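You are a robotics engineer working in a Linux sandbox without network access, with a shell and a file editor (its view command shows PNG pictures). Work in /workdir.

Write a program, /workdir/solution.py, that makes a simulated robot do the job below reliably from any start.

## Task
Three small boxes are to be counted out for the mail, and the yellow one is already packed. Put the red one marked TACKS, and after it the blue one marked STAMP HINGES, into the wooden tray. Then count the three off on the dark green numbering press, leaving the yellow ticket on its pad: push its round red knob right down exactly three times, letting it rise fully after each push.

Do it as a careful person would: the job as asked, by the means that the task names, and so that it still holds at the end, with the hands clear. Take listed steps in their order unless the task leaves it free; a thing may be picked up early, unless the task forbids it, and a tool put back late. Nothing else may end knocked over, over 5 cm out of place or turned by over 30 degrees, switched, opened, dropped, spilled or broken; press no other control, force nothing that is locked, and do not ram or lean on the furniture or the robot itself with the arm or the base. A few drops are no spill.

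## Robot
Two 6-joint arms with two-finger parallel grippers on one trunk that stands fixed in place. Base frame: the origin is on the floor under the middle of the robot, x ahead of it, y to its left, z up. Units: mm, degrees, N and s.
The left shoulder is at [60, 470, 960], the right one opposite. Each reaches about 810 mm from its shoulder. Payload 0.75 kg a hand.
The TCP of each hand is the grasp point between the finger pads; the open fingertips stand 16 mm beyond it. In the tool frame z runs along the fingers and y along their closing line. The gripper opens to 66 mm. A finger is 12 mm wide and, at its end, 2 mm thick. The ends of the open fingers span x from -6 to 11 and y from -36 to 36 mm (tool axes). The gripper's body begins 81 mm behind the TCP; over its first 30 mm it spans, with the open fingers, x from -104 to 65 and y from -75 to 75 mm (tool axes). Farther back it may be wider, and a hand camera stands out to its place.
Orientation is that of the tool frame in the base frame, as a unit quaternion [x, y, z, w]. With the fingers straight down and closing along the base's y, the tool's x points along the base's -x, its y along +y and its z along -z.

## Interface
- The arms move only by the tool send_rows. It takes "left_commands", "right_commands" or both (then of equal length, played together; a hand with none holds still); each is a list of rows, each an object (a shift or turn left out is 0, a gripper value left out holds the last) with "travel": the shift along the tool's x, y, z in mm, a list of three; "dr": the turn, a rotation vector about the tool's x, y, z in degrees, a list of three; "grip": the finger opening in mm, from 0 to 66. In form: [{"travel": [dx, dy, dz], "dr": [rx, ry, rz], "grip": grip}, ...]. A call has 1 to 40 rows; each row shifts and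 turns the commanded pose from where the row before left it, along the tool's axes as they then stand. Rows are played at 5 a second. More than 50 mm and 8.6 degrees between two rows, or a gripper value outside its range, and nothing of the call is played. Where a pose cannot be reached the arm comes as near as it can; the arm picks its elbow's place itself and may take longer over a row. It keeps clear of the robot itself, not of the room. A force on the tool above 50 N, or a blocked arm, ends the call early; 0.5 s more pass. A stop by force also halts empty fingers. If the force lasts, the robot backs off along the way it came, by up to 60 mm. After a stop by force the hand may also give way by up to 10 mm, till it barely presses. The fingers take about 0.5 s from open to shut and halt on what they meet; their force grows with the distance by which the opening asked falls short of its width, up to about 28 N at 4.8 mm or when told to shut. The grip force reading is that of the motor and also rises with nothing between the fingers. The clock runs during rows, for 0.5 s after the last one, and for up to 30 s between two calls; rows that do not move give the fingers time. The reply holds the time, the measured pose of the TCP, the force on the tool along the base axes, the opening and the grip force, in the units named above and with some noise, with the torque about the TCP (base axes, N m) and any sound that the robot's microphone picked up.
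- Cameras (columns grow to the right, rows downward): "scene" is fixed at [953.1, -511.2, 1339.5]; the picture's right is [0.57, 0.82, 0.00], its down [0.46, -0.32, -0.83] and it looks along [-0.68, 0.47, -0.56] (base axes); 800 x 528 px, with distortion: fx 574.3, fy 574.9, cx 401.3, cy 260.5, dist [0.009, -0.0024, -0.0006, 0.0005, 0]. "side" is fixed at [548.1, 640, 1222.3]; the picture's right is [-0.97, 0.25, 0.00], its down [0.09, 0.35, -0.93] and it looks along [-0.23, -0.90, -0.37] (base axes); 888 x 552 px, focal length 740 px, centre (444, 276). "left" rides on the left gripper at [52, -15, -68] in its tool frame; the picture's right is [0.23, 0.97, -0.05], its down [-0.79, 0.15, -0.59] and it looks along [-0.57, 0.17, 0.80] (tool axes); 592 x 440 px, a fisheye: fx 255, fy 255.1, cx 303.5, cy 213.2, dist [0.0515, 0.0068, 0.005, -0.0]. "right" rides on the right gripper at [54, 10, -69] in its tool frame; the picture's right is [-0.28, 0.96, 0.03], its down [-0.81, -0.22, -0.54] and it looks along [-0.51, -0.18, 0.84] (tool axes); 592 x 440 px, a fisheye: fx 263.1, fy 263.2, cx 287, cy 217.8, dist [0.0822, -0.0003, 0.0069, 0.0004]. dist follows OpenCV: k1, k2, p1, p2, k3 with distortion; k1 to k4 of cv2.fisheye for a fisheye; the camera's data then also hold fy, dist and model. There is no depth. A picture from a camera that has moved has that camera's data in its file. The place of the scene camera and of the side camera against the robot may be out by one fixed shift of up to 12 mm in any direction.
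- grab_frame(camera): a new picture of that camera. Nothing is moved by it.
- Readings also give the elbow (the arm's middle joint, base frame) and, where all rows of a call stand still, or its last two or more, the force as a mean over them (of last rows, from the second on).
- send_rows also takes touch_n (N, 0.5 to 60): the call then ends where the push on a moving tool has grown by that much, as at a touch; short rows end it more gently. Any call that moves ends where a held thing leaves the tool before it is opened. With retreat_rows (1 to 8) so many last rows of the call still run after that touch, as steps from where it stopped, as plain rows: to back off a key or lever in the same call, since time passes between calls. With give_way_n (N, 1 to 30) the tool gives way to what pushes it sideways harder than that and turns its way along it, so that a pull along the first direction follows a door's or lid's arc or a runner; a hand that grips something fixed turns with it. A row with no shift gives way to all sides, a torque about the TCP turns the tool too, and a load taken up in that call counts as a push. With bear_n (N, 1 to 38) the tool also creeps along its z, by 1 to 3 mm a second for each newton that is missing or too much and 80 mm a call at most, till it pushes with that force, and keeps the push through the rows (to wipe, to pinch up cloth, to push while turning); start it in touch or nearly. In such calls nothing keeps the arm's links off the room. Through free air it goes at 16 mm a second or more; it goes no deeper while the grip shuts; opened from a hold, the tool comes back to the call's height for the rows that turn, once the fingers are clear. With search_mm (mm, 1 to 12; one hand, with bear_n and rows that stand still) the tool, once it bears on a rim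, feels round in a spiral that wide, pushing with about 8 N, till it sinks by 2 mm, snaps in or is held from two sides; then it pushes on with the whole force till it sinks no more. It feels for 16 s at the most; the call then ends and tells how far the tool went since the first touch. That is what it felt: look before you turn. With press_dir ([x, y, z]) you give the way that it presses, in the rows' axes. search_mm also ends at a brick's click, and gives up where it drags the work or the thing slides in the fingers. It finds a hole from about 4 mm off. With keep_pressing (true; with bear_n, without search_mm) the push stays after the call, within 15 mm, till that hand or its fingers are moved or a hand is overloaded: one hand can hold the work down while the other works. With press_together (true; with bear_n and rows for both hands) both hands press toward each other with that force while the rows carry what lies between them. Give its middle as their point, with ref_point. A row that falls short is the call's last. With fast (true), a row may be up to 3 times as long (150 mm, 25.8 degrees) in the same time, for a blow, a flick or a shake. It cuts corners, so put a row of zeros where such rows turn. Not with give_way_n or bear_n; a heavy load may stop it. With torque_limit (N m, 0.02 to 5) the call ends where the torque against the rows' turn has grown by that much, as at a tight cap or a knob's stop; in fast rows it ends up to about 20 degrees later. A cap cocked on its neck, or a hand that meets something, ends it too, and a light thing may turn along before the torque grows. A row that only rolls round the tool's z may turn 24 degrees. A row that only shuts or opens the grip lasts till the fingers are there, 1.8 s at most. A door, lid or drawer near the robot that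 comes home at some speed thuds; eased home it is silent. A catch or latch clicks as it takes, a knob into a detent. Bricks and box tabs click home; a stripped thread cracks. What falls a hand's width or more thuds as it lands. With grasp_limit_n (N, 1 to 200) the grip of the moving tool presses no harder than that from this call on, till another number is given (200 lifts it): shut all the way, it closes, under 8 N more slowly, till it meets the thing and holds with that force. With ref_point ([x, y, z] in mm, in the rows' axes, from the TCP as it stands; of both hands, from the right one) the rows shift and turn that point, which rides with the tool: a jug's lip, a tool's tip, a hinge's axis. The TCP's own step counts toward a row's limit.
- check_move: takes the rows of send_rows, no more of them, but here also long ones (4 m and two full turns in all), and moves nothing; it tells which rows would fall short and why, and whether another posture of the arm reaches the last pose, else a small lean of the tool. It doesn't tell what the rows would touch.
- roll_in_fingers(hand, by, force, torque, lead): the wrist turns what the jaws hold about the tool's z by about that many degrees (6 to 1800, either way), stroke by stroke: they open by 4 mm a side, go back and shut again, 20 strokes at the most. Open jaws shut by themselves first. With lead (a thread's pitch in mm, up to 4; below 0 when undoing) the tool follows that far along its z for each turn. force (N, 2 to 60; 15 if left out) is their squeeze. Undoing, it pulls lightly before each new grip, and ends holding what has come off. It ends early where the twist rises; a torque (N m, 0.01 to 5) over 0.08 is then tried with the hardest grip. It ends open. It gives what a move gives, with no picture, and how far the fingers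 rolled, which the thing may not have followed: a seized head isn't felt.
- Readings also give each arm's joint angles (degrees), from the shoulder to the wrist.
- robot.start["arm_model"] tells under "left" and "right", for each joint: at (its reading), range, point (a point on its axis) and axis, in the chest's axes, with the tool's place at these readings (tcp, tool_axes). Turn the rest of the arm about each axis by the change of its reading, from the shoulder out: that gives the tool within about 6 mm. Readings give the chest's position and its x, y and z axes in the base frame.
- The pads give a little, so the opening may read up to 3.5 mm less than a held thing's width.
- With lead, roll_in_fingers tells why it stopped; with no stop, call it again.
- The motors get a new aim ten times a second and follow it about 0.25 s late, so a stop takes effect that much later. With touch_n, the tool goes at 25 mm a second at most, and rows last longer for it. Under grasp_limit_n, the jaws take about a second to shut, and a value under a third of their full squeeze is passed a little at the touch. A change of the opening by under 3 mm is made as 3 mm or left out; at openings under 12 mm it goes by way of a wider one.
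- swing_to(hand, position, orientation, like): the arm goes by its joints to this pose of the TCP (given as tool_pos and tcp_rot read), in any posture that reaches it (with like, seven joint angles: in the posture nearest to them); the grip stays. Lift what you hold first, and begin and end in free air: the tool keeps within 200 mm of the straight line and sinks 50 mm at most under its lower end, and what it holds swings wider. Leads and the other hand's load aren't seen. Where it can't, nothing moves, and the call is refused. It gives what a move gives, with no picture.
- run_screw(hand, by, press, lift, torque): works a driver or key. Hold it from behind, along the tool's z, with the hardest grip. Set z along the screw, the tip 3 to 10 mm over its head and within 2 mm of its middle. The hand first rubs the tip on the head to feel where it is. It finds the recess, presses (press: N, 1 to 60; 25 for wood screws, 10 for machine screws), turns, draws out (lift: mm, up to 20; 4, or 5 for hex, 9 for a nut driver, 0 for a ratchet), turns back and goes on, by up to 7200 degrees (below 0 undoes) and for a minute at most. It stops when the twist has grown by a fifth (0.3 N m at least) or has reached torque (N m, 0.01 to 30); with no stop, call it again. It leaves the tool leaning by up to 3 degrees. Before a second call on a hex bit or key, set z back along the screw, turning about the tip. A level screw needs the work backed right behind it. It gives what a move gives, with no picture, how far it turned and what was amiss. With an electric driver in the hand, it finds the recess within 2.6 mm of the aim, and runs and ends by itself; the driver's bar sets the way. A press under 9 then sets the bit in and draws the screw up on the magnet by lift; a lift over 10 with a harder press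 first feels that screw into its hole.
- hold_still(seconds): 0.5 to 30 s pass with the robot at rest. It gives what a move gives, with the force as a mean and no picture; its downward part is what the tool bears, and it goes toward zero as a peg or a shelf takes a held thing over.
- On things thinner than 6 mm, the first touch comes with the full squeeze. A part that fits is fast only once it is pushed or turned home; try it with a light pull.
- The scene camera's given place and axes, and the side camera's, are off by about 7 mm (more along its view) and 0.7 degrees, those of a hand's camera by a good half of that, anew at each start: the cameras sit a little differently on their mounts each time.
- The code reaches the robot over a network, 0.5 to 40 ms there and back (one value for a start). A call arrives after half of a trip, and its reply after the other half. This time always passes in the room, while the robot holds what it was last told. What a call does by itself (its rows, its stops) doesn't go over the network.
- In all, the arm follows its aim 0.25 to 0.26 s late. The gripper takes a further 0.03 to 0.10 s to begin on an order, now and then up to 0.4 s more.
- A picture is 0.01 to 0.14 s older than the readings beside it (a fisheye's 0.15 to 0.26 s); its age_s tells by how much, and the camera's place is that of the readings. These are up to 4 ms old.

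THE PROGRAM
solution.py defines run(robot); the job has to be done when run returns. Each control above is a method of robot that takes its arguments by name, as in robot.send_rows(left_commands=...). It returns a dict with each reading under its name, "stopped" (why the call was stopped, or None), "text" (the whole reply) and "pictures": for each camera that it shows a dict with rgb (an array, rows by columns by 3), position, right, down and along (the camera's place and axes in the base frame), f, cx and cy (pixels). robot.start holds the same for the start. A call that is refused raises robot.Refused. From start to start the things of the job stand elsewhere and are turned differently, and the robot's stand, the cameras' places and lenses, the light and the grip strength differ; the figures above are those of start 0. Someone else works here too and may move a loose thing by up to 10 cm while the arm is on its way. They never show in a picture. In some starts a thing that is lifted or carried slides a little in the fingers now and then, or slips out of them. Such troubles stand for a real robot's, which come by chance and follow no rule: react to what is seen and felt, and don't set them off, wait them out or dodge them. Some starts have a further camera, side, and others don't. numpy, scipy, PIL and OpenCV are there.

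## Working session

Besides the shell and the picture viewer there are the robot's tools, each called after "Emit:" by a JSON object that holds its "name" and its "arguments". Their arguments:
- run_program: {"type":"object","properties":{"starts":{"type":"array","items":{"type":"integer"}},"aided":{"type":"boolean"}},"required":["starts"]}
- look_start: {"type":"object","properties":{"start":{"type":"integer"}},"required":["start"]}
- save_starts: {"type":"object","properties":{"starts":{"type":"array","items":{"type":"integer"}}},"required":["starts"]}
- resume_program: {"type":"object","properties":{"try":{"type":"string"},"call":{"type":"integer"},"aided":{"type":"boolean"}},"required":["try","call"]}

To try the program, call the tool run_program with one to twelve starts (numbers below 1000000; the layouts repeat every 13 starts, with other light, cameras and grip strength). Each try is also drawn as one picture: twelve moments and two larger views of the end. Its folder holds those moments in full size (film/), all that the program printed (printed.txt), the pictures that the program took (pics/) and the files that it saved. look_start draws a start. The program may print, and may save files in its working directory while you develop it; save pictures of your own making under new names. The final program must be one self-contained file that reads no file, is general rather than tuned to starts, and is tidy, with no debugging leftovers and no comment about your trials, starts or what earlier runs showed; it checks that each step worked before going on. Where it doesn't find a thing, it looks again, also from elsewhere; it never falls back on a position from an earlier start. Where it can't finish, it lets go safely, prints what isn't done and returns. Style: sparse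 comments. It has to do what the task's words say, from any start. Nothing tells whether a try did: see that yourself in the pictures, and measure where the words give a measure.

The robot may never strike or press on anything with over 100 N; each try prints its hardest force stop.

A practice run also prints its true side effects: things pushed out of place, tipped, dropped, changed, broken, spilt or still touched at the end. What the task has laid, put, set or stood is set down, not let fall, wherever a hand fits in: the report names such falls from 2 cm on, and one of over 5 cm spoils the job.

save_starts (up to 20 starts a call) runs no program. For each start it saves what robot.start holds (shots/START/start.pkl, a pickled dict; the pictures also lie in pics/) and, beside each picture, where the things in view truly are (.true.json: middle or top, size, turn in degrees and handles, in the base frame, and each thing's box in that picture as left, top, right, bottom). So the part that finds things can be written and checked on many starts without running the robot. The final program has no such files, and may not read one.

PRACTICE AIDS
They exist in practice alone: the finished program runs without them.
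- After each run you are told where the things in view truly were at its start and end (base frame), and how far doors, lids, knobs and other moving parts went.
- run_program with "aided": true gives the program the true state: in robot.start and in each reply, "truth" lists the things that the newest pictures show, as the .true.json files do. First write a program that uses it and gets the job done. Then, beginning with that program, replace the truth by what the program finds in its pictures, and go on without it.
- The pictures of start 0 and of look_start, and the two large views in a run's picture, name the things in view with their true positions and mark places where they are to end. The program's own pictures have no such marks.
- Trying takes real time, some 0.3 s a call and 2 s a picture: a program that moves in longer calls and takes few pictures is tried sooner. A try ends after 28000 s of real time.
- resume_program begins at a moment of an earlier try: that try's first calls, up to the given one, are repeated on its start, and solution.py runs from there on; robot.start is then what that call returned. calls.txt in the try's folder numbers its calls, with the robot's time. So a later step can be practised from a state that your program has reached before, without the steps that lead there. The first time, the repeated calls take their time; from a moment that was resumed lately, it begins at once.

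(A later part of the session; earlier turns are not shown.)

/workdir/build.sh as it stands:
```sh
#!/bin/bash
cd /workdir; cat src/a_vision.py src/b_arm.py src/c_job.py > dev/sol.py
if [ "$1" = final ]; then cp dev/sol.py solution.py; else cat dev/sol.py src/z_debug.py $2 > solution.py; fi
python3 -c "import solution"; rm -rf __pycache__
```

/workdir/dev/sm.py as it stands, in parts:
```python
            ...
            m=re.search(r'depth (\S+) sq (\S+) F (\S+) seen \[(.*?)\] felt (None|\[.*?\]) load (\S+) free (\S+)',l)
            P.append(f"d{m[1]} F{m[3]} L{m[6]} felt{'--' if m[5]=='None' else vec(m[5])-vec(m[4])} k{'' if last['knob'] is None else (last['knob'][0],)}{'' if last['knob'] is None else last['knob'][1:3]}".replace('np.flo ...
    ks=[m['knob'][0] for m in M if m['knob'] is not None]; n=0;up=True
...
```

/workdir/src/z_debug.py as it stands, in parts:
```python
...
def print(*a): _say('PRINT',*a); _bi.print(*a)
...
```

```bash
cd /workdir && python3 dev/sm.py 023 | cut -c1-220; python3 dev/hi.py | sed 's/np.float64//g' | head -3; ./build.sh final && wc -l solution.py && cp solution.py dev/final_v2.py && grep -n -i -E "truth|open\(|pickle|debug|start [0-9]" solution.py; python3 -m pyflakes solution.py 2>&1 | head
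```

```text
023_start1014 res [-0. -0. -1.] [4. 3. 6.] touch ['-0.2', '1.9'] cpu 14.
    3 d16.8 F22 L14 felt-- k((16.8),)[573. 109.] | d16.6 F24 L16 felt-- k((16.8),)[575. 108.] | d16.0 F24 L15 felt-- k((16.8),)[576. 107.]
023_start1015 res [-2.  1. -2.] [ 4.  6. 12.] touch ['1.1', '0.8'] cpu 12.
    3 d17.9 F25 L22 felt-- k((16.8),)[564. 273.] | d18.7 F25 L20 felt-- k((16.8),)[563. 273.] | d18.5 F23 L18 felt-- k((16.8),)[563. 273.]
023_start1016 res [ 0.  0. -4.] [5. 4. 7.] touch ['-3.9', '38.5', '7.2'] cpu 57.
    3 d18.5 F38 L34 felt[-1. -0. -1.] k((16.8),)[533. 180.] | d19.0 F38 L34 felt[-1. -2. -0.] k((16.8),)[533. 180.] | d18.5 F43 L38 felt[-0. -0. -1.] k((16.8),)[533. 180.]
023_start1017 res [ 0. -0. -3.] [6. 3. 7.] touch ['0.4', '-0.1'] cpu 14.
    3 d18.0 F27 L23 felt-- k((16.8),)[539. 100.] | d18.4 F27 L24 felt[-0. -1.  0.] k((16.8),)[539. 100.] | d18.0 F24 L20 felt-- k((16.8),)[539. 100.]
023_start1018 res [-1. -2. -4.] [4. 3. 6.] touch ['-0.5', '-0.6'] cpu 12.
    3 d19.9 F21 L16 felt-- k((16.8),)[502. 159.] | d20.2 F24 L18 felt-- k((16.8),)[501. 158.] | d20.4 F22 L16 felt-- k((16.8),)[500. 157.]
023_start1019 res [ 0.  1. -3.] [6. 3. 8.] touch ['0.3', '9.3'] cpu 14.
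    3 d19.3 F33 L27 felt-- k((16.8),)[528. 204.] | d18.4 F28 L23 felt-- k((16.8),)[528. 204.] | d18.6 F29 L22 felt-- k((16.8),)[528. 204.]
023_start1020 res [-1. -1. -2.] [3. 4. 7.] touch ['1.9', '3.1'] cpu 14.
    3 d19.3 F24 L16 felt-- k((16.8),)[477. 199.] | d20.0 F28 L22 felt-- k((16.8),)[478. 199.] | d20.1 F28 L22 felt-- k((16.8),)[478. 198.]
023_start1021 res [0. 1. 0.] [ 4.  5. 11.] touch ['3.6', '1.1'] cpu 12.
    3 d19.3 F36 L33 felt[-1. -0.  1.] k((16.8),)[563. 298.] | d19.5 F43 L39 felt[-0.  0.  1.] k((16.8),)[563. 298.] | d19.3 F37 L33 felt[-0.  0.  0.] k((16.8),)[564. 297.]
023_start1024 res [-1.  1. -4.] [5. 4. 8.] touch ['3.4', '3.0'] cpu 38.
    3 d19.0 F37 L30 felt-- k((16.8),)[511. 261.] | d19.0 F36 L30 felt-- k((16.8),)[512. 260.] | d19.4 F37 L32 felt-- k((16.8),)[512. 259.]
023_start1037 res [ 0.  0. -3.] [5. 4. 8.] touch ['-1.0', '0.1'] cpu 37.
    3 d19.1 F35 L27 felt-- k((16.8),)[512. 260.] | d20.5 F34 L30 felt-- k((16.8),)[512. 268.] | d18.5 F29 L24 felt-- k((16.8),)[515. 270.]
023_start1050 res [-2.  0. -3.] [5. 4. 8.] touch ['-0.6', '-1.2'] cpu 12.
    3 d19.3 F40 L34 felt[ 1. -1. -0.] k((16.8),)[513. 258.] | d19.7 F41 L38 felt[-1. -1. -0.] k((16.8),)[511. 258.] | d19.9 F43 L38 felt[ 1. -2. -0.] k((16.8),)[511. 256.]
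023_start1063 res [-1.  1. -3.] [4. 4. 8.] touch ['0.0', '0.9'] cpu 12.
    3 d19.9 F43 L37 felt[-0. -1.  0.] k((16.8),)[512. 260.] | d18.7 F44 L38 felt[ 0. -0. -1.] k((16.8),)[514. 257.] | d18.7 F44 L38 felt[ 0.  0. -1.] k((16.8),)[515. 255.]
pushes 135 min end angle 16.7 max F 45.585743385405046
end F hist [12 39 22  8 20 21 12  1  0  0]
38 18 54 16.7
1357 solution.py
python3.13: No module named pyflakes
```

```bash
cd /workdir && cat src/a_vision.py
```

```text
"""Packs the red and the blue box into the tray, then works the numbering press three times."""
import copy
import itertools
from dataclasses import dataclass, replace

import cv2
import numpy as np
from numpy.lib.stride_tricks import sliding_window_view
from scipy.spatial.transform import Rotation

UP = np.array([0.0, 0.0, 1.0])
USUAL_DESK = 730.0  # only seeds the search; heights are measured
WORK_AREA = (np.array([200.0, -620.0]), np.array([800.0, 560.0]))
OPEN = 66.0
FINGERTIP = np.array([3.0, 0.0, 16.0])
TRAY_FLOOR = 4.0
TRAY_WALL = 6.0
TICKET_HEIGHT = 14.0
KNOB_HEIGHT = 136.0
KNOB_BEHIND_TICKET = 41.0
LEVER = np.array([54.0, 61.0])  # the raised knob, ahead of and above its pivot
LEVER_ANGLE = 18.0
LEANING = ("propped", "canted")  # with one end raised, with one long side raised


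def unit(v):
    return v / (np.linalg.norm(v, axis=-1, keepdims=True) + 1e-12)


def turn(axis, degrees):
    return Rotation.from_euler(axis, degrees, degrees=True).as_matrix()


def wrap(degrees, period=360.0):
    return (degrees + period / 2) % period - period / 2


def bearing(v):
    return float(np.degrees(np.arctan2(v[1], v[0])))


def flat(v):
    return float(np.hypot(v[0], v[1]))


# ---------------------------------------------------------------- shapes

@dataclass(frozen=True, eq=False)
class Kind:
    """A convex shape. Its outline steps by `contrast` in `mix`, a sum of log colour channels;
    its top reaches `depth` in the sum `hue`; its lettering is light in the channel `ink`."""
    points: np.ndarray
    cell: float
    mix: tuple
    contrast: float
    hue: tuple
    depth: float
    ink: int = None
    lettered: bool = None  # whether its top is; None where it may be or not
    stance: str = "flat"

    @property
    def size(self):
        return np.ptp(self.points, axis=0)


@dataclass
class Thing:
    kind: Kind
    pos: np.ndarray
    yaw: float
    score: float = 0.0
    tilt: np.ndarray = None
    view: object = None

    @property
    def top(self):
        return self.pos + UP * self.kind.points[:, 2].max()

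    def to_base(self, local):
        return np.asarray(local, float) @ turn("z", self.yaw).T + self.pos

    def to_local(self, points):
        return (points - self.pos) @ turn("z", self.yaw)


def cuboid(length, width, height):
    return np.array(list(itertools.product((-length / 2, length / 2), (-width / 2, width / 2), (0.0, height))))


def knob_head():
    a = np.linspace(0, 2 * np.pi, 24, endpoint=False)
    rings = [np.c_[r * np.cos(a), r * np.sin(a), np.full(24, z)]
             for r, z in ((1.0, 0.0), (16.0, -3.0), (18.5, -13.0), (10.0, -19.0))]
    return np.vstack(rings) @ turn("y", LEVER_ANGLE).T


def resting_ways(box):
    """Groups of shapes, the likeliest first: a box label up, on another face, on top of or against something."""
    def resting(stance, axes, angles, lettered=None):
        points = (box.points - box.points.mean(0)) @ turn(axes, angles).T
        return replace(box, points=points - UP * points[:, 2].min(), lettered=lettered, stance=stance)

    return ([resting("flat", "x", 0, True)],
            [resting("flat", "x", 180), resting("tipped", "x", 90), resting("tipped", "xy", (90, 90), False)],
            [resting("perched", "x", 0, True)] + [resting("propped", "y", angle) for angle in (-46, -27, 27, 46)]
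            + [resting("canted", "x", angle) for angle in (-42, 42)])


BOXES = {"red": resting_ways(Kind(cuboid(75, 50, 35), 2.5, (1, -1, 0), 0.25, (1, -1, 0), 0.55, 1)),
         "blue": resting_ways(Kind(cuboid(75, 50, 35), 2.5, (-1, 0, 1), 0.5, (-1, 0, 1), 0.1, 0))}
YELLOW_BOX = Kind(cuboid(75, 50, 35), 2.5, (-0.3, 1.4, -1), 0.25, (-1, 2, -1), 0.55)
TRAY = Kind(cuboid(200, 260, 35), 5.0, (-1, 2, -1), 0.22, (-1, 2, -1), 0.0)
TICKET = Kind(cuboid(140, 90, 0), 4.0, (0.3, 1.4, -1), 1.0, (-1, 2, -1), 0.5)
KNOB = Kind(knob_head(), 2.0, (1.2, -1, 0), 0.4, (1, -1, 0), 0.45)


# ---------------------------------------------------------------- cameras

class View:
    """A picture with its camera; `pivot` is the point about which its pose may be tilted."""

    def __init__(self, picture):
        self.rgb = cv2.GaussianBlur(np.asarray(picture["rgb"], np.float32), (0, 0), 0.8)
        self.pos = np.array(picture["position"], float)
        self.axes = np.array([picture["right"], picture["down"], picture["along"]], float).T
        self.focal = np.array([picture["f"], picture.get("fy", picture["f"])])
        self.centre = np.array([picture["cx"], picture["cy"]])
        self.dist = np.r_[picture.get("dist", []), np.zeros(5)]
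        self.fisheye = picture.get("model") == "fisheye"
        self.pivot = self.pos
        self.tilt_doubt = 0.1
        self.blockers = []
        self.maps = {}

    def project(self, points):
        x, y, z = np.moveaxis((points - self.pos) @ self.axes, -1, 0)
        k = self.dist
        if self.fisheye:
            r = np.hypot(x, y) + 1e-9
            a = np.arctan2(r, z)
            gain = a * np.polyval([k[3], k[2], k[1], k[0], 1], np.minimum(a * a, 2.0)) / r
            x, y = x * gain, y * gain
        else:
            x, y = x / np.maximum(z, 1), y / np.maximum(z, 1)
            r2 = np.minimum(x * x + y * y, 2.0)
            gain = np.polyval([k[4], k[1], k[0], 1], r2)
            x, y = (x * gain + 2 * k[2] * x * y + k[3] * (r2 + 2 * x * x),
                    y * gain + 2 * k[3] * x * y + k[2] * (r2 + 2 * y * y))
        return np.stack([x, y], -1) * self.focal + self.centre

    def shows(self, points):
        uv, rays = self.project(points), unit(points - self.pos)
        good = np.all((uv > 1) & (uv < np.array(self.rgb.shape[1::-1]) - 2), -1)
        good &= rays @ self.axes[:, 2] > 0.5
        for planes in self.blockers:
            good &= ~np.all(rays @ planes.T < 0.015, -1)
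        return good

    def silhouette(self, points):
        """Indices of the points on the outline, clockwise in the picture."""
        along = unit(points.mean(0) - self.pos)
        right = unit(np.cross(self.axes[:, 1], along))
        local = (points - self.pos) @ np.array([right, np.cross(along, right), along]).T
        seen = 1000 * local[:, :2] / np.maximum(local[:, 2:], 1)
        return cv2.convexHull(seen.astype(np.float32), returnPoints=False).ravel()

    def hide_behind(self, points):
        rays = points[self.silhouette(points)] - self.pos
        self.blockers.append(unit(np.cross(np.roll(rays, -1, 0), rays)))

    def colour_map(self, mix, near):
        """The colour mix, with lettering up to 4 mm wide closed over."""
        size = 1 + 2 * int(min(2.0 * self.scale(near) + 0.5, 7))
        if (mix, size) not in self.maps:
            raw = np.log(self.rgb + 8) @ np.array(mix, np.float32)
            disc = cv2.getStructuringElement(cv2.MORPH_ELLIPSE, (size, size))
            self.maps[mix, size] = cv2.morphologyEx(raw, cv2.MORPH_CLOSE, disc)
        return self.maps[mix, size]

    def scale(self, point):
        return self.focal[0] / np.linalg.norm(point - self.pos)

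    def tilted(self, points, tilt):
        rot = Rotation.from_rotvec([*tilt, 0.0], degrees=True).as_matrix()
        return (points - self.pivot) @ rot.T + self.pivot

    def levelled(self, tilt):
        """The same picture with a known tilt taken out of the camera's pose."""
        view = copy.copy(self)
        rot = Rotation.from_rotvec([*-tilt, 0.0], degrees=True).as_matrix()
        view.pos, view.axes, view.tilt_doubt = self.tilted(self.pos, -tilt), rot @ self.axes, 0.1
        view.blockers = [planes @ rot.T for planes in self.blockers]
        return view


def sample(image, uv):
    uv = uv.astype(np.float32)
    grid = uv.reshape(-1, uv.shape[-2], 2)
    values = cv2.remap(image, grid[..., 0], grid[..., 1], cv2.INTER_LINEAR, borderMode=cv2.BORDER_REPLICATE)
    return values.reshape(uv.shape[:-1] + image.shape[2:])


def outward(here, ahead):
    along = unit(ahead - here)
    return np.c_[along[:, 1], -along[:, 0]]


def outline(view, local, placed, count):
    """Points spread over a shape's silhouette, and the same points a little farther along it."""
    corners = local[view.silhouette(placed)]
    rays = unit(placed[view.silhouette(placed)] - view.pos)
    lengths = np.linalg.norm(np.roll(rays, -1, 0) - rays, axis=1) + 1e-9
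    marks = (np.arange(count) + 0.5) / count * lengths.sum()
    edge = np.searchsorted(np.cumsum(lengths), marks)
    part = (marks - np.cumsum(lengths)[edge]) / lengths[edge] + 1
    spans = (np.roll(corners, -1, 0) - corners)[edge]
    points = corners[edge] + spans * part[:, None]
    return points, points + 0.1 * unit(spans)


def find_edges(image, uv, normals, reach, width=1.5):
    """Offset and height of the best falling step along each normal."""
    steps = np.arange(-reach, reach + 0.01, 0.25)
    line = uv[:, None] + steps[:, None] * normals[:, None]
    across = normals[:, None]
    fall = sample(image, line - width * across) - sample(image, line + width * across)
    best = (fall * (1 - 0.4 * (steps / reach) ** 2)).argmax(1)
    return steps[best], fall[np.arange(len(uv)), best]


def fit_edges(draw, x, prior, doubt, found, normals, weights, noise):
    """Robust least squares of draw(x) against edge points, with a Gaussian prior on x."""
    for _ in range(3):
        uv = draw(x)
        miss = ((uv - found) * normals).sum(1)
        slope = np.array([((draw(x + d) - uv) * normals).sum(1) / 0.01 for d in 0.01 * np.eye(len(x))])
        w = weights / (noise ** 2 + miss ** 2)
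        x = x - np.linalg.solve(slope * w @ slope.T + np.diag(doubt ** -2.0),
                                slope @ (w * miss) + (x - prior) / doubt ** 2)
    return x


def finger_edges(width):
    """Points on the two fingers' outlines in the tool frame, and points just ahead of them."""
    edges = (((13.4, 11.3, -8), (8, 1.8, 16.3), 12), ((8, 0, 16.3), (-1.5, 0, 16), 6),
             ((-1.5, 0, 16), (-11.2, 2.5, -12), 12))
    points = np.vstack([np.linspace(a, b, n + 2)[1:-1] for a, b, n in edges]) + [0, width / 2, 0]
    along = np.vstack([np.tile(0.1 * unit(np.subtract(a, b)), (n, 1)) for a, b, n in edges])
    mirror = np.array([1, -1, 1])
    return np.r_[points, points * mirror], np.r_[points + along, (points - along) * mirror]


def finger_hulls(width):
    finger = np.array([(8, 0, 16.3), (8, 2, 16.3), (-1.5, 0, 16), (-33, 0, -81), (-33, 45, -81),
                       (20, 0, -81), (22, 45, -81), (23, 30, -42), (23, 42, -55)]) + [0, width / 2, 0]
    return finger, finger * [1, -1, 1]


def mount_shift(view, shade, tcp, rot, width):
    """How far a hand's camera truly sits from its given place (tool frame), told by the fingers in it."""
    points, ahead = (p @ rot.T + tcp for p in finger_edges(width))
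    normals = outward(view.project(points), view.project(ahead))
    span = np.arange(-18, 18.1, 1.5)
    shifts = np.array(list(itertools.product(span, span[4:-4], span)))
    uv = view.project(points - (shifts @ rot.T)[:, None])
    fall = sample(shade, uv - 3 * normals) - sample(shade, uv + 3 * normals)
    shift = shifts[(np.clip(fall, -1, 2).mean(1) - 0.0005 * (shifts ** 2).sum(1)).argmax()]

    def draw(x):
        return view.project(points - rot @ x)

    for reach in (4, 3, 3):
        uv = draw(shift)
        offset, height = find_edges(shade, uv, normals, reach)
        shift = fit_edges(draw, shift, 0, np.full(3, 5.0), uv + offset[:, None] * normals, normals,
                          np.clip(height, 0, 1), 1.0)
    return shift, np.mean((abs(offset) < 1.2) & (height > 0.4))


# ---------------------------------------------------------------- finding things

def scan(view, kind, centre, cells, yaws):
    """Best coarse poses of a shape within so many grid cells of a point."""
    top = centre + UP * kind.points[:, 2].max()
    rim = int((np.linalg.norm(kind.size[:2]) / 2 + 2 * kind.size[2]) / kind.cell) + 4
    axis = np.arange(-cells - rim, cells + rim + 1) * kind.cell
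    grid = top + np.stack(np.meshgrid(axis, axis, [0.0], indexing="ij"), -1)[:, :, 0]
    visible = view.shows(grid)
    if visible[rim:-rim, rim:-rim].sum() < 10:
        return []
    plan = np.where(visible, sample(view.colour_map(kind.mix, top), view.project(grid)), np.nan)
    windows = sliding_window_view(plan, (2 * cells + 1,) * 2)
    gap = max(1.5 * kind.cell, 1.5 / view.scale(top))
    scores = []
    for yaw in yaws:
        placed = kind.points @ turn("z", yaw).T + centre
        rays = np.array(outline(view, placed, placed, 40)) - view.pos
        here, ahead = (view.pos + rays * ((top[2] - view.pos[2]) / rays[..., 2:]) - top)[..., :2]
        normals = -outward(here, ahead)
        inner, outer = (np.clip(np.round((here + side * gap * normals) / kind.cell).astype(int) + rim, 0, 2 * rim)
                        for side in (-1, 1))
        fall = (windows[inner[:, 0], inner[:, 1]] - windows[outer[:, 0], outer[:, 1]]) / kind.contrast
        scores.append(np.nan_to_num(np.tanh(np.maximum(fall, -0.2)), nan=0.3).mean(0))
    best, which = np.max(scores, 0), np.argmax(scores, 0)
    peaks = np.argwhere((best >= cv2.dilate(best, np.ones((15, 15)))) & (best > 0.42))
    return [Thing(kind, centre + np.r_[(p - cells) * kind.cell, 0], yaws[which[tuple(p)]], best[tuple(p)])
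            for p in peaks]


def refine(view, guess, height_doubt):
    """Fits the silhouette to the picture's edges; the score is the share of it that they bear out."""
    kind = guess.kind
    if kind.stance == "perched":
        view = copy.copy(view)
        view.pivot, view.tilt_doubt = guess.top, 10.0  # the box itself may lie aslant
    image = view.colour_map(kind.mix, guess.top)
    scale = view.scale(guess.top)
    x = prior = np.r_[guess.pos, guess.yaw, 0.0, 0.0]
    doubt = np.array([50, 50, height_doubt, 30, view.tilt_doubt, view.tilt_doubt])
    if kind is KNOB:
        doubt[3:] = 0.01

    def place(local, v):
        return view.tilted(local @ turn("z", v[3]).T + v[:3], v[4:])

    for reach in (3.0, 2.2, 1.5, 1.0, 1.0):
        points, ahead = outline(view, kind.points, place(kind.points, x), 72)
        uv = view.project(place(points, x))
        normals = outward(uv, view.project(place(ahead, x)))
        pixels = max(reach * kind.cell * scale, 3.0)
        offset, height = find_edges(image, uv, normals, pixels, 2.0)
        visible = view.shows(place(points, x))
        weights = 0.3 * visible * np.clip(height / kind.contrast, 0, 1) ** 2
        x = fit_edges(lambda v: view.project(place(points, v)), x, prior, doubt,
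                      uv + offset[:, None] * normals, normals, weights, max(1.0, pixels / 5))
    slack = 1.0 + 0.25 * kind.cell * scale
    borne = np.clip(height / kind.contrast, 0, 1) / (1 + (offset / slack) ** 4)
    score = (borne[visible].sum() + 0.2 * (~visible).sum()) / (visible.sum() + 0.5 * (~visible).sum())
    thing = Thing(kind, x[:3], x[3], score, x[4:], view)
    thing.score *= likeness(thing)
    return thing


def face_colours(thing, middle, across):
    """Log colours of what shows of the face with this middle, which lies square to the axis `across`."""
    u, v = np.meshgrid(*[np.linspace(-0.4, 0.4, 28)] * 2)
    local = np.insert(np.c_[u.ravel(), v.ravel()], across, 0, axis=1) * thing.kind.size + middle
    points = thing.view.tilted(thing.to_base(local), thing.tilt)
    return np.log(sample(thing.view.rgb, thing.view.project(points))[thing.view.shows(points)] + 8)


def lettered_share(colours, kind):
    hue = colours @ kind.hue
    return np.mean(colours[:, kind.ink] > np.median(colours[hue >= np.median(hue), kind.ink]) + 0.2)


def likeness(thing):
    """From 0 to 1: whether the top has the right colour and lettering."""
    kind = thing.kind
    level = -9 if kind is KNOB else kind.size[2] / (2 if kind.stance in LEANING else 1)
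    colours = face_colours(thing, level * UP, 2)
    if len(colours) < 100:
        return 0.0
    value = np.clip(1 + (np.percentile(colours @ kind.hue, 60) - kind.depth) / 0.3, 0, 1)
    if kind.lettered is not None:
        value *= np.interp(lettered_share(colours, kind), (0.01, 0.08), (0.65, 1) if kind.lettered else (1, 0.75))
    return value


def candidates(view, kind, z, near=None, radius=0.0, yaws=None, height_doubt=10.0):
    """Fitted instances of a shape at about this height, near a point or anywhere in the work area."""
    if yaws is None:
        yaws = np.arange(0, 180, 4.0 if kind is TRAY else 7.5)
    low, high = WORK_AREA if near is None else (near[:2] - radius, near[:2] + radius)
    counts = np.ceil((high - low) / 150).astype(int)
    tile = (high - low) / counts
    cells = int(np.ceil(tile.max() / 2 / kind.cell))
    rough = [t for index in np.ndindex(*counts)
             for t in scan(view, kind, np.r_[low + (np.array(index) + 0.5) * tile, z], cells, yaws)]
    chosen = []
    for thing in sorted(rough, key=lambda t: -t.score):
        if len(chosen) < 6 and all(flat(thing.pos - t.pos) > 6 * kind.cell for t in chosen):
            chosen.append(thing)
    return sorted((refine(view, t, height_doubt) for t in chosen), key=lambda t: -t.score)


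def best_of(things, least):
    return max((t for t in things if t.score >= least), key=lambda t: t.score, default=None)


def consensus(things):
    """The find that the cameras together bear out best."""
    def backing(thing):
        return [t for t in things if flat(t.pos - thing.pos) < 55 and (t is thing or t.view.rgb is not thing.view.rgb)]

    def weights(group):
        return [(t.score - 0.45) ** 2 for t in group]

    things = [t for t in things if t.score > 0.5]
    lead = max(things, key=lambda t: sum(weights(backing(t))) + 0.01 * t.score, default=None)
    if lead is None or sum(weights(backing(lead))) < 0.02:
        return None
    return replace(lead, pos=np.average([t.pos for t in backing(lead)], 0, weights(backing(lead))))


def footprint(size):
    """Corners and edge middles of a rectangle."""
    return np.array([(x, y, 0) for x in (-0.5, 0, 0.5) for y in (-0.5, 0, 0.5) if x or y]) * size


def outside(local, size):
    """Signed distance of points from a rectangle about the origin."""
    over = abs(local[..., :2]) - np.asarray(size)[:2] / 2
    return np.linalg.norm(np.maximum(over, 0), axis=-1) + np.minimum(over.max(-1), 0)


def overhang(box, tray):
    """How far a box reaches over the tray's inner walls; negative when it is clear of them."""
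    return outside(tray.to_local(box.to_base(footprint(box.kind.size))), TRAY.size).max() + TRAY_WALL


def gap_between(a, b):
    return min(outside(p.to_local(q.to_base(footprint(q.kind.size))), p.kind.size).min() for p, q in ((a, b), (b, a)))
```

Emit:
{"name": "run_program", "arguments": {"starts": [2001,2002,2003,2004,2005,2006,2007,2008,2009,2010,2011,2012]}}

```text
start 2001: the program ran to its end; ended at 187 s after 219 calls; force stops 0; side effects: none; picture: runs/024_start2001/film.png
truly, at the start (base frame, mm): supply box middle [472.0, -324.0, 755.0], turned -98.0 degrees; outgoing mail tray top [495.0, -101.0, 741.0], turned -179.0 degrees; supply box middle [649.0, -304.0, 755.0], turned 68.0 degrees; numbering press knob middle [495.0, 126.0, 812.0], turned to -0.0 degrees (shut 0.0, open 18.0); lot ticket middle [466.0, 125.0, 750.0], turned -178.0 degrees; numbering press middle [499.0, 126.0, 780.0], turned -88.0 degrees; supply box middle [538.0, -5.0, 759.0], turned -179.0 degrees; outgoing mail tray middle [495.0, -101.0, 755.0], turned -179.0 degrees
truly, at the end (base frame, mm): supply box middle [463.0, -69.0, 759.0], turned 180.0 degrees; outgoing mail tray top [495.0, -101.0, 741.0], turned -179.0 degrees; supply box middle [480.0, -154.0, 759.0], turned 0.0 degrees; numbering press knob middle [500.0, 116.0, 812.0], turned to -0.0 degrees (shut 0.0, open 18.0); bookplate card middle [612.0, 399.0, 738.0], turned -83.0 degrees
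truly, parts that move: numbering press knob turns from 0 (shut) to 18 (open) degrees: -0 at the start, -0 to 16.8 on the way, -0 at the end; desk right top drawer slides from 0 (shut) to 360 (open) mm: 0 at the start, 0 to 0 on the way, 0 at the end; postal scale tare key slides from 0 (shut) to 3 (open) mm: -0 at the start, -0 to -0 on the way, -0 at the end; desk right second drawer slides from 0 (shut) to 360 (open) mm: 36.8 at the start, 36.8 to 36.8 on the way, 36.8 at the end; postage printer print key slides from 0 (shut) to 3 (open) mm: -0 at the start, -0 to -0 on the way, -0 at the end
push 1: at its stop 20 mm down
push 2: at its stop 20 mm down
push 3: at its stop 20 mm down
Done: both boxes packed and the knob pushed three times.

start 2002: the program ran to its end; ended at 190 s after 224 calls; force stops 0; side effects: none; picture: runs/024_start2002/film.png
truly, at the start (base frame, mm): supply box middle [392.0, -358.0, 744.0], turned -36.0 degrees; outgoing mail tray top [468.0, -169.0, 730.0], turned 173.0 degrees; supply box middle [540.0, -369.0, 744.0], turned 80.0 degrees; numbering press knob middle [505.0, 105.0, 801.0], turned to -0.0 degrees (shut 0.0, open 18.0); lot ticket middle [476.0, 101.0, 739.0], turned -174.0 degrees; numbering press middle [509.0, 105.0, 769.0], turned -84.0 degrees; outgoing mail tray middle [468.0, -169.0, 744.0], turned 173.0 degrees; supply box middle [525.0, -81.0, 748.0], turned 173.0 degrees
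truly, at the end (base frame, mm): supply box middle [453.0, -145.0, 748.0], turned 53.0 degrees; outgoing mail tray top [468.0, -169.0, 730.0], turned 173.0 degrees; supply box middle [492.0, -224.0, 748.0], turned 53.0 degrees; numbering press knob middle [510.0, 96.0, 801.0], turned to -0.0 degrees (shut 0.0, open 18.0); outgoing mail tray middle [468.0, -169.0, 744.0], turned 173.0 degrees; bookplate card middle [595.0, 392.0, 727.0], turned -114.0 degrees
truly, parts that move: numbering press knob turns from 0 (shut) to 18 (open) degrees: -0 at the start, -0 to 16.8 on the way, -0 at the end; desk right top drawer slides from 0 (shut) to 360 (open) mm: 0 at the start, 0 to 0 on the way, 0 at the end; desk right second drawer slides from 0 (shut) to 360 (open) mm: 47.5 at the start, 47.5 to 47.5 on the way, 47.5 at the end; postal scale tare key slides from 0 (shut) to 3 (open) mm: -0 at the start, -0 to -0 on the way, -0 at the end
push 1: at its stop 20 mm down
push 2: at its stop 20 mm down
push 3: at its stop 20 mm down
Done: both boxes packed and the knob pushed three times.

start 2003: the program ran to its end; ended at 176 s after 207 calls; force stops 0; side effects: none; picture: runs/024_start2003/film.png
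truly, at the start (base frame, mm): supply box middle [324.0, -172.0, 741.0], turned -95.0 degrees; outgoing mail tray top [502.0, 16.0, 727.0], turned -165.0 degrees; supply box middle [629.0, -237.0, 741.0], turned -3.0 degrees; numbering press knob middle [498.0, 266.0, 798.0], turned to -0.0 degrees (shut 0.0, open 18.0); lot ticket middle [468.0, 263.0, 736.0], turned -174.0 degrees; supply box middle [521.0, 120.0, 745.0], turned -165.0 degrees; numbering press middle [501.0, 267.0, 766.0], turned -84.0 degrees; outgoing mail tray middle [502.0, 16.0, 741.0], turned -165.0 degrees; receipt card middle [644.0, 189.0, 724.0], turned -87.0 degrees
truly, at the end (base frame, mm): supply box middle [509.0, -37.0, 745.0], turned -150.0 degrees; outgoing mail tray top [502.0, 16.0, 727.0], turned -165.0 degrees; supply box middle [475.0, 47.0, 745.0], turned 45.0 degrees; numbering press knob middle [498.0, 266.0, 798.0], turned to -0.0 degrees (shut 0.0, open 18.0); lot ticket middle [469.0, 263.0, 736.0], turned -174.0 degrees; numbering press middle [501.0, 267.0, 766.0], turned -84.0 degrees
truly, parts that move: numbering press knob turns from 0 (shut) to 18 (open) degrees: -0 at the start, -0 to 16.8 on the way, -0 at the end; desk right top drawer slides from 0 (shut) to 360 (open) mm: 0 at the start, 0 to 0 on the way, 0 at the end; desk right second drawer slides from 0 (shut) to 360 (open) mm: 0 at the start, 0 to 0 on the way, 0 at the end; postal scale tare key slides from 0 (shut) to 3 (open) mm: -0 at the start, -0 to -0 on the way, -0 at the end; postage printer print key slides from 0 (shut) to 3 (open) mm: -0 at the start, -0 to -0 on the way, -0 at the end
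push 1: at its stop 20 mm down
push 2: at its stop 19 mm down
push 3: at its stop 20 mm down
Done: both boxes packed and the knob pushed three times.

start 2004: the program ran to its end; ended at 195 s after 222 calls; force stops 0; side effects: none; picture: runs/024_start2004/film.png
truly, at the start (base frame, mm): supply box middle [342.0, -356.0, 742.0], turned 146.0 degrees; outgoing mail tray top [423.0, -128.0, 728.0], turned -166.0 degrees; supply box middle [569.0, -387.0, 742.0], turned 95.0 degrees; numbering press knob middle [476.0, 146.0, 800.0], turned to -0.0 degrees (shut 0.0, open 18.0); supply box middle [445.0, -25.0, 746.0], turned -166.0 degrees; lot ticket middle [451.0, 131.0, 737.0], turned -149.0 degrees; numbering press middle [479.0, 148.0, 767.0], turned -59.0 degrees; outgoing mail tray middle [423.0, -128.0, 742.0], turned -166.0 degrees; receipt card middle [640.0, 17.0, 725.0], turned -109.0 degrees
truly, at the end (base frame, mm): supply box middle [410.0, -114.0, 746.0], turned -167.0 degrees; outgoing mail tray top [423.0, -128.0, 728.0], turned -166.0 degrees; supply box middle [416.0, -192.0, 746.0], turned 12.0 degrees; numbering press knob middle [481.0, 140.0, 800.0], turned to -0.0 degrees (shut 0.0, open 18.0); bookplate card middle [585.0, 404.0, 725.0], turned -70.0 degrees; outgoing mail tray middle [423.0, -128.0, 742.0], turned -166.0 degrees; lot ticket middle [456.0, 125.0, 737.0], turned -149.0 degrees; numbering press middle [485.0, 142.0, 767.0], turned -59.0 degrees
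truly, parts that move: numbering press knob turns from 0 (shut) to 18 (open) degrees: -0 at the start, -0 to 16.8 on the way, -0 at the end; desk right top drawer slides from 0 (shut) to 360 (open) mm: 0 at the start, 0 to 0 on the way, 0 at the end; desk right second drawer slides from 0 (shut) to 360 (open) mm: 0 at the start, 0 to 0 on the way, 0 at the end; postal scale tare key slides from 0 (shut) to 3 (open) mm: -0 at the start, -0 to -0 on the way, -0 at the end; postage printer print key slides from 0 (shut) to 3 (open) mm: -0 at the start, -0 to -0 on the way, -0 at the end
push 1: at its stop 18 mm down
push 2: at its stop 19 mm down
push 3: at its stop 19 mm down
Done: both boxes packed and the knob pushed three times.

start 2005: the program ran to its end; ended at 190 s after 216 calls; force stops 0; side effects: none; picture: runs/024_start2005/film.png
truly, at the start (base frame, mm): supply box middle [348.0, -383.0, 745.0], turned -121.0 degrees; outgoing mail tray top [433.0, -163.0, 732.0], turned -166.0 degrees; supply box middle [595.0, -327.0, 745.0], turned -9.0 degrees; numbering press knob middle [473.0, 102.0, 803.0], turned to -0.0 degrees (shut 0.0, open 18.0); supply box middle [454.0, -60.0, 749.0], turned -166.0 degrees; lot ticket middle [443.0, 103.0, 741.0], turned 178.0 degrees; numbering press middle [477.0, 102.0, 771.0], turned -92.0 degrees; outgoing mail tray middle [433.0, -163.0, 745.0], turned -166.0 degrees
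truly, at the end (base frame, mm): supply box middle [403.0, -136.0, 749.0], turned -166.0 degrees; outgoing mail tray top [434.0, -163.0, 732.0], turned -166.0 degrees; supply box middle [468.0, -200.0, 749.0], turned 14.0 degrees; numbering press knob middle [473.0, 102.0, 803.0], turned to -0.0 degrees (shut 0.0, open 18.0); outgoing mail tray middle [434.0, -163.0, 745.0], turned -166.0 degrees; bookplate card middle [596.0, 419.0, 729.0], turned -94.0 degrees
truly, parts that move: numbering press knob turns from 0 (shut) to 18 (open) degrees: -0 at the start, -0 to 16.8 on the way, -0 at the end; desk right top drawer slides from 0 (shut) to 360 (open) mm: 0 at the start, 0 to 0 on the way, 0 at the end; postal scale tare key slides from 0 (shut) to 3 (open) mm: -0 at the start, -0 to -0 on the way, -0 at the end; desk right second drawer slides from 0 (shut) to 360 (open) mm: 0 at the start, 0 to 0 on the way, 0 at the end; postage printer print key slides from 0 (shut) to 3 (open) mm: -0 at the start, -0 to -0 on the way, -0 at the end
push 1: at its stop 20 mm down
push 2: at its stop 19 mm down
push 3: at its stop 19 mm down
Done: both boxes packed and the knob pushed three times.

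start 2006: the program ran to its end; ended at 182 s after 206 calls; force stops 0; side effects: none; picture: runs/024_start2006/film.png
truly, at the start (base frame, mm): supply box middle [386.0, -344.0, 756.0], turned 39.0 degrees; outgoing mail tray top [415.0, -105.0, 742.0], turned -172.0 degrees; supply box middle [501.0, -308.0, 756.0], turned -68.0 degrees; numbering press knob middle [435.0, 157.0, 813.0], turned to -0.0 degrees (shut 0.0, open 18.0); supply box middle [446.0, -5.0, 760.0], turned -172.0 degrees; outgoing mail tray middle [415.0, -105.0, 756.0], turned -172.0 degrees; lot ticket middle [406.0, 156.0, 751.0], turned -178.0 degrees; numbering press middle [439.0, 157.0, 781.0], turned -88.0 degrees; boxed video tape middle [663.0, -400.0, 833.0], turned -111.0 degrees; receipt card middle [571.0, 48.0, 739.0], turned -91.0 degrees; dish soap middle [714.0, -247.0, 851.0], turned -51.0 degrees; ink pad middle [615.0, -151.0, 745.0], turned -61.0 degrees
truly, at the end (base frame, mm): supply box middle [402.0, -92.0, 760.0], turned 23.0 degrees; outgoing mail tray top [416.0, -105.0, 742.0], turned -172.0 degrees; supply box middle [452.0, -165.0, 760.0], turned 8.0 degrees; numbering press knob middle [437.0, 154.0, 813.0], turned to -0.0 degrees (shut 0.0, open 18.0); bookplate card middle [518.0, 444.0, 739.0], turned -148.0 degrees; lot ticket middle [408.0, 153.0, 751.0], turned -178.0 degrees; numbering press middle [441.0, 154.0, 781.0], turned -88.0 degrees; boxed video tape middle [663.0, -400.0, 833.0], turned -111.0 degrees; outgoing mail tray middle [416.0, -105.0, 756.0], turned -172.0 degrees
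truly, parts that move: numbering press knob turns from 0 (shut) to 18 (open) degrees: -0 at the start, -0 to 16.8 on the way, -0 at the end; desk right top drawer slides from 0 (shut) to 360 (open) mm: 34.2 at the start, 34.2 to 34.2 on the way, 34.2 at the end; desk right second drawer slides from 0 (shut) to 360 (open) mm: 0 at the start, 0 to 0 on the way, 0 at the end
push 1: at its stop 20 mm down
push 2: at its stop 19 mm down
push 3: at its stop 19 mm down
Done: both boxes packed and the knob pushed three times.

start 2007: the program ran to its end; ended at 192 s after 215 calls; force stops 0; side effects: none; picture: runs/024_start2007/film.png
truly, at the start (base frame, mm): supply box middle [639.0, -257.0, 739.0], turned -81.0 degrees; outgoing mail tray top [460.0, -96.0, 726.0], turned 179.0 degrees; supply box middle [499.0, -349.0, 739.0], turned -72.0 degrees; numbering press knob middle [466.0, 178.0, 797.0], turned to -0.0 degrees (shut 0.0, open 18.0); lot ticket middle [439.0, 166.0, 735.0], turned -156.0 degrees; supply box middle [507.0, -2.0, 743.0], turned 179.0 degrees; numbering press middle [470.0, 179.0, 765.0], turned -66.0 degrees; outgoing mail tray middle [460.0, -96.0, 739.0], turned 179.0 degrees
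truly, at the end (base frame, mm): supply box middle [437.0, -53.0, 743.0], turned 179.0 degrees; outgoing mail tray top [460.0, -96.0, 726.0], turned 179.0 degrees; supply box middle [454.0, -140.0, 743.0], turned -1.0 degrees; numbering press knob middle [470.0, 173.0, 797.0], turned to -0.0 degrees (shut 0.0, open 18.0); bookplate card middle [558.0, 440.0, 723.0], turned -67.0 degrees; lot ticket middle [443.0, 161.0, 735.0], turned -156.0 degrees; numbering press middle [473.0, 174.0, 765.0], turned -66.0 degrees
truly, parts that move: numbering press knob turns from 0 (shut) to 18 (open) degrees: -0 at the start, -0 to 16.8 on the way, -0 at the end; desk right top drawer slides from 0 (shut) to 360 (open) mm: 0 at the start, 0 to 0 on the way, 0 at the end; postage printer print key slides from 0 (shut) to 3 (open) mm: -0 at the start, -0 to -0 on the way, -0 at the end; postal scale tare key slides from 0 (shut) to 3 (open) mm: -0 at the start, -0 to -0 on the way, -0 at the end; desk right second drawer slides from 0 (shut) to 360 (open) mm: 37.4 at the start, 37.4 to 37.4 on the way, 37.4 at the end
push 1: at its stop 19 mm down
push 2: at its stop 19 mm down
push 3: at its stop 19 mm down
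Done: both boxes packed and the knob pushed three times.

start 2008: the program ran to its end; ended at 191 s after 216 calls; force stops 0; side effects: none; picture: runs/024_start2008/film.png
truly, at the start (base frame, mm): supply box middle [426.0, -307.0, 740.0], turned -161.0 degrees; outgoing mail tray top [385.0, -26.0, 726.0], turned -180.0 degrees; supply box middle [310.0, -364.0, 740.0], turned 150.0 degrees; numbering press knob middle [411.0, 203.0, 797.0], turned to -0.0 degrees (shut 0.0, open 18.0); supply box middle [429.0, 69.0, 744.0], turned -180.0 degrees; outgoing mail tray middle [385.0, -26.0, 740.0], turned -180.0 degrees; lot ticket middle [381.0, 205.0, 735.0], turned 178.0 degrees; numbering press middle [414.0, 203.0, 765.0], turned -92.0 degrees; book middle [653.0, -305.0, 840.0], turned -150.0 degrees
truly, at the end (base frame, mm): supply box middle [403.0, -64.0, 744.0], turned -178.0 degrees; outgoing mail tray top [385.0, -26.0, 726.0], turned -180.0 degrees; supply box middle [343.0, 22.0, 744.0], turned -89.0 degrees; numbering press knob middle [414.0, 199.0, 797.0], turned to -0.0 degrees (shut 0.0, open 18.0); lot ticket middle [385.0, 200.0, 735.0], turned 178.0 degrees; numbering press middle [418.0, 199.0, 765.0], turned -92.0 degrees; bookplate card middle [538.0, 464.0, 723.0], turned -65.0 degrees; book middle [653.0, -305.0, 840.0], turned -150.0 degrees; small parcel middle [614.0, 273.0, 752.0], turned -106.0 degrees
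truly, parts that move: numbering press knob turns from 0 (shut) to 18 (open) degrees: -0 at the start, -0 to 16.8 on the way, -0 at the end; desk right top drawer slides from 0 (shut) to 360 (open) mm: 0 at the start, 0 to 0 on the way, 0 at the end; postage printer print key slides from 0 (shut) to 3 (open) mm: -0 at the start, -0 to -0 on the way, -0 at the end; desk right second drawer slides from 0 (shut) to 360 (open) mm: 31.9 at the start, 31.9 to 31.9 on the way, 31.9 at the end; postal scale tare key slides from 0 (shut) to 3 (open) mm: -0 at the start, -0 to -0 on the way, -0 at the end
red box: it is no longer under the hand
push 1: at its stop 20 mm down
push 2: at its stop 20 mm down
push 3: at its stop 20 mm down
Done: both boxes packed and the knob pushed three times.

start 2009: the program ran to its end; ended at 174 s after 205 calls; force stops 0; side effects: none; picture: runs/024_start2009/film.png
truly, at the start (base frame, mm): supply box middle [336.0, -98.0, 739.0], turned 90.0 degrees; outgoing mail tray top [467.0, 37.0, 725.0], turned -174.0 degrees; supply box middle [423.0, -226.0, 739.0], turned -73.0 degrees; numbering press knob middle [498.0, 285.0, 796.0], turned to -0.0 degrees (shut 0.0, open 18.0); supply box middle [501.0, 136.0, 743.0], turned -174.0 degrees; outgoing mail tray middle [467.0, 37.0, 739.0], turned -174.0 degrees; lot ticket middle [469.0, 279.0, 734.0], turned -168.0 degrees; numbering press middle [502.0, 285.0, 764.0], turned -78.0 degrees; receipt card middle [660.0, 157.0, 722.0], turned -109.0 degrees
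truly, at the end (base frame, mm): supply box middle [487.0, 1.0, 743.0], turned 37.0 degrees; outgoing mail tray top [467.0, 37.0, 725.0], turned -174.0 degrees; supply box middle [429.0, 79.0, 743.0], turned -113.0 degrees; numbering press knob middle [498.0, 284.0, 796.0], turned to -0.0 degrees (shut 0.0, open 18.0); lot ticket middle [470.0, 278.0, 734.0], turned -168.0 degrees; numbering press middle [502.0, 285.0, 764.0], turned -78.0 degrees
truly, parts that move: numbering press knob turns from 0 (shut) to 18 (open) degrees: -0 at the start, -0 to 16.8 on the way, -0 at the end; desk right top drawer slides from 0 (shut) to 360 (open) mm: 0 at the start, 0 to 0 on the way, 0 at the end; desk right second drawer slides from 0 (shut) to 360 (open) mm: 0 at the start, 0 to 0 on the way, 0 at the end; postal scale tare key slides from 0 (shut) to 3 (open) mm: -0 at the start, -0 to -0 on the way, -0 at the end
push 1: at its stop 19 mm down
push 2: at its stop 19 mm down
push 3: at its stop 19 mm down
Done: both boxes packed and the knob pushed three times.

start 2010: the program ran to its end; ended at 208 s after 235 calls; force stops 0; side effects: none; picture: runs/024_start2010/film.png
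truly, at the start (base frame, mm): supply box middle [634.0, -307.0, 750.0], turned 173.0 degrees; outgoing mail tray top [471.0, -75.0, 737.0], turned 175.0 degrees; supply box middle [441.0, -365.0, 750.0], turned 146.0 degrees; numbering press knob middle [534.0, 163.0, 808.0], turned to -0.0 degrees (shut 0.0, open 18.0); supply box middle [525.0, 15.0, 754.0], turned 175.0 degrees; lot ticket middle [504.0, 165.0, 745.0], turned 176.0 degrees; outgoing mail tray middle [471.0, -75.0, 750.0], turned 175.0 degrees; numbering press middle [537.0, 163.0, 776.0], turned -94.0 degrees; receipt card middle [661.0, 48.0, 733.0], turned -94.0 degrees; cassette case middle [583.0, 362.0, 787.0], turned -94.0 degrees
truly, at the end (base frame, mm): supply box middle [453.0, -31.0, 754.0], turned -125.0 degrees; outgoing mail tray top [471.0, -75.0, 737.0], turned 175.0 degrees; supply box middle [494.0, -126.0, 754.0], turned 175.0 degrees; numbering press knob middle [540.0, 155.0, 808.0], turned to -0.0 degrees (shut 0.0, open 18.0); cassette case middle [583.0, 362.0, 787.0], turned -94.0 degrees; lot ticket middle [511.0, 157.0, 745.0], turned 177.0 degrees
truly, parts that move: numbering press knob turns from 0 (shut) to 18 (open) degrees: -0 at the start, -0 to 16.8 on the way, -0 at the end; desk right top drawer slides from 0 (shut) to 360 (open) mm: 0 at the start, 0 to 0 on the way, 0 at the end; postage printer print key slides from 0 (shut) to 3 (open) mm: -0 at the start, -0 to -0 on the way, -0 at the end; postal scale tare key slides from 0 (shut) to 3 (open) mm: -0 at the start, -0 to -0 on the way, -0 at the end; desk right second drawer slides from 0 (shut) to 360 (open) mm: 0 at the start, 0 to 0 on the way, 0 at the end
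blue box: it is no longer under the hand
push 1: at its stop 20 mm down
push 2: at its stop 20 mm down
push 3: at its stop 20 mm down
Done: both boxes packed and the knob pushed three times.

start 2011: the program ran to its end; ended at 167 s after 185 calls; force stops 0; side effects: none; picture: runs/024_start2011/film.png
truly, at the start (base frame, mm): supply box middle [320.0, -290.0, 751.0], turned -28.0 degrees; outgoing mail tray top [441.0, -102.0, 738.0], turned 177.0 degrees; supply box middle [571.0, -301.0, 751.0], turned 138.0 degrees; numbering press knob middle [442.0, 149.0, 809.0], turned to -0.0 degrees (shut 0.0, open 18.0); lot ticket middle [413.0, 155.0, 747.0], turned 169.0 degrees; supply box middle [491.0, -9.0, 755.0], turned 177.0 degrees; numbering press middle [446.0, 148.0, 777.0], turned -101.0 degrees; outgoing mail tray middle [441.0, -102.0, 751.0], turned 177.0 degrees
truly, at the end (base frame, mm): supply box middle [428.0, -87.0, 755.0], turned 57.0 degrees; outgoing mail tray top [442.0, -102.0, 738.0], turned 178.0 degrees; supply box middle [478.0, -163.0, 755.0], turned -169.0 degrees; numbering press knob middle [443.0, 148.0, 809.0], turned to -0.0 degrees (shut 0.0, open 18.0); lot ticket middle [414.0, 154.0, 747.0], turned 169.0 degrees; bookplate card middle [574.0, 406.0, 735.0], turned -126.0 degrees; numbering press middle [447.0, 148.0, 777.0], turned -101.0 degrees
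truly, parts that move: numbering press knob turns from 0 (shut) to 18 (open) degrees: -0 at the start, -0 to 16.8 on the way, -0 at the end; desk right top drawer slides from 0 (shut) to 360 (open) mm: 0 at the start, 0 to 0 on the way, 0 at the end; desk right second drawer slides from 0 (shut) to 360 (open) mm: 0 at the start, 0 to 0 on the way, 0 at the end; postage printer print key slides from 0 (shut) to 3 (open) mm: -0 at the start, -0 to -0 on the way, -0 at the end
push 1: at its stop 20 mm down
push 2: at its stop 20 mm down
push 3: at its stop 20 mm down
Done: both boxes packed and the knob pushed three times.

start 2012: the program ran to its end; ended at 207 s after 255 calls; force stops 0; side effects: none; picture: runs/024_start2012/film.png
truly, at the start (base frame, mm): supply box middle [352.0, -236.0, 753.0], turned 171.0 degrees; outgoing mail tray top [442.0, -56.0, 740.0], turned 175.0 degrees; supply box middle [567.0, -338.0, 753.0], turned 80.0 degrees; numbering press knob middle [472.0, 209.0, 811.0], turned to -0.0 degrees (shut 0.0, open 18.0); supply box middle [496.0, 35.0, 757.0], turned 175.0 degrees; outgoing mail tray middle [442.0, -56.0, 753.0], turned 175.0 degrees; lot ticket middle [455.0, 184.0, 748.0], turned -126.0 degrees; numbering press middle [474.0, 212.0, 779.0], turned -36.0 degrees; receipt card middle [632.0, 84.0, 736.0], turned -69.0 degrees; ink pad middle [649.0, -82.0, 743.0], turned -85.0 degrees; void stamp middle [701.0, 122.0, 775.0], turned -98.0 degrees
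truly, at the end (base frame, mm): supply box middle [456.0, -117.0, 757.0], turned -170.0 degrees; outgoing mail tray top [442.0, -56.0, 740.0], turned 175.0 degrees; supply box middle [428.0, -27.0, 757.0], turned 39.0 degrees; numbering press knob middle [460.0, 193.0, 811.0], turned to -0.0 degrees (shut 0.0, open 18.0); numbering press middle [462.0, 196.0, 779.0], turned -35.0 degrees; bookplate card middle [540.0, 480.0, 736.0], turned -79.0 degrees; lot ticket middle [443.0, 170.0, 748.0], turned -125.0 degrees; small parcel middle [637.0, 341.0, 766.0], turned -38.0 degrees
truly, parts that move: numbering press knob turns from 0 (shut) to 18 (open) degrees: -0 at the start, -0 to 16.8 on the way, -0 at the end; desk right top drawer slides from 0 (shut) to 360 (open) mm: 0 at the start, 0 to 0 on the way, 0 at the end; desk right second drawer slides from 0 (shut) to 360 (open) mm: 0 at the start, 0 to 0 on the way, 0 at the end; postal scale tare key slides from 0 (shut) to 3 (open) mm: -0 at the start, -0 to -0 on the way, -0 at the end
press: the knob does not go down
push 1: at its stop 20 mm down
push 2: at its stop 20 mm down
push 3: at its stop 14 mm down
Done: both boxes packed and the knob pushed three times.
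```

```bash
cd /workdir && awk 'NR>=85{printf "%s:%s:%s  ", $1,$2,substr($4,1,4)} END{print ""}' runs/024_start2012/calls.txt; ls runs/024_start2012/pics | tail -20; cat > dev/x_probe.py <<'EOF'
def run(robot):
    r=robot.start
    _bi.print(r['time_s'],r['left_tool_pos'],r['left_force'],[(t['now'],t['pivot']) for t in r.get('truth',[]) if 'knob' in t['name']], r.get('stopped'))
    for c in ('left','scene'): robot.grab_frame(camera=c)
EOF
./build.sh dev dev/x_probe.py
```

```text
85:81.2:send  86:81.9:send  87:83.0:send  88:84.3:send  89:85.3:hold  90:85.4:grab  91:85.8:grab  92:85.8:grab  93:85.9:grab  94:85.9:grab  95:86.9:hold  96:86.9:grab  97:88.0:hold  98:88.0:grab  99:89.2:grab  100:89.2:grab  101:90.2:hold  102:90.2:grab  103:91.2:hold  104:91.2:grab  105:94.3:send  106:95.3:hold  107:95.3:grab  108:95.4:grab  109:95.4:grab  110:97.6:send  111:99.7:send  112:100.7:hold  113:100.7:grab  114:102.1:send  115:103.2:send  116:104.2:hold  117:104.2:grab  118:105.2:send  119:106.2:hold  120:106.2:grab  121:106.9:send  122:107.6:send  123:108.3:send  124:109.0:send  125:109.8:send  126:110.5:send  127:111.2:send  128:111.9:send  129:112.6:send  130:113.3:send  131:114.0:send  132:114.7:send  133:115.4:send  134:116.1:send  135:116.8:send  136:117.5:send  137:118.2:send  138:119.0:send  139:119.7:send  140:120.4:send  141:121.7:send  142:122.4:send  143:123.7:send  144:123.7:grab  145:123.7:grab  146:124.8:hold  147:124.8:grab  148:125.8:hold  149:125.8:grab  150:127.7:send  151:128.7:hold  152:128.8:grab  153:130.1:send  154:131.0:send  155:132.1:hold  156:132.1:grab  157:133.0:send  158:134.0:hold  159:134.0:grab  160:134.8:send  161:135.5:send  162:136.2:send  163:136.9:send  164:137.6:send  165:138.3:send  166:139.0:send  167:139.7:send  168:140.4:send  169:141.1:send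  170:141.8:send  171:142.6:send  172:143.3:send  173:144.0:send  174:144.7:send  175:145.4:send  176:146.1:send  177:146.8:send  178:147.5:send  179:148.4:send  180:149.3:send  181:150.2:send  182:151.1:send  183:152.1:send  184:153.0:send  185:153.9:send  186:154.8:send  187:155.5:send  188:156.5:hold  189:156.5:grab  190:157.4:send  191:158.4:hold  192:158.5:grab  193:159.2:send  194:159.9:send  195:160.6:send  196:161.3:send  197:162.0:send  198:162.7:send  199:163.4:send  200:164.2:send  201:164.9:send  202:165.6:send  203:166.3:send  204:167.0:send  205:167.7:send  206:168.4:send  207:169.1:send  208:169.8:send  209:170.5:send  210:171.2:send  211:172.1:send  212:173.1:send  213:174.0:send  214:174.9:send  215:175.8:send  216:176.7:send  217:177.6:send  218:178.3:send  219:179.3:hold  220:179.3:grab  221:180.2:send  222:181.3:hold  223:181.3:grab  224:182.0:send  225:182.7:send  226:183.4:send  227:184.1:send  228:184.8:send  229:185.5:send  230:186.2:send  231:187.0:send  232:187.7:send  233:188.4:send  234:189.1:send  235:190.0:send  236:190.7:send  237:191.6:send  238:192.3:send  239:193.0:send  240:193.7:send  241:194.4:send  242:195.2:send  243:195.8:send  244:196.8:send  245:197.7:send  246:198.6:send  247:199.5:send  248:200.4:send  249:201.3:send  250:202.3:hold  251:202.3:grab  252:203.1:send  253:204.4:send  254:205.3:send  255:207.4:send  
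163_left.json
163_left.png
165_right.json
165_right.png
168_left.json
168_left.png
173_left.json
173_left.png
176_left.json
176_left.png
209_left.json
209_left.png
212_left.json
212_left.png
242_left.json
242_left.png
246_left.json
246_left.png
276_left.json
276_left.png
```

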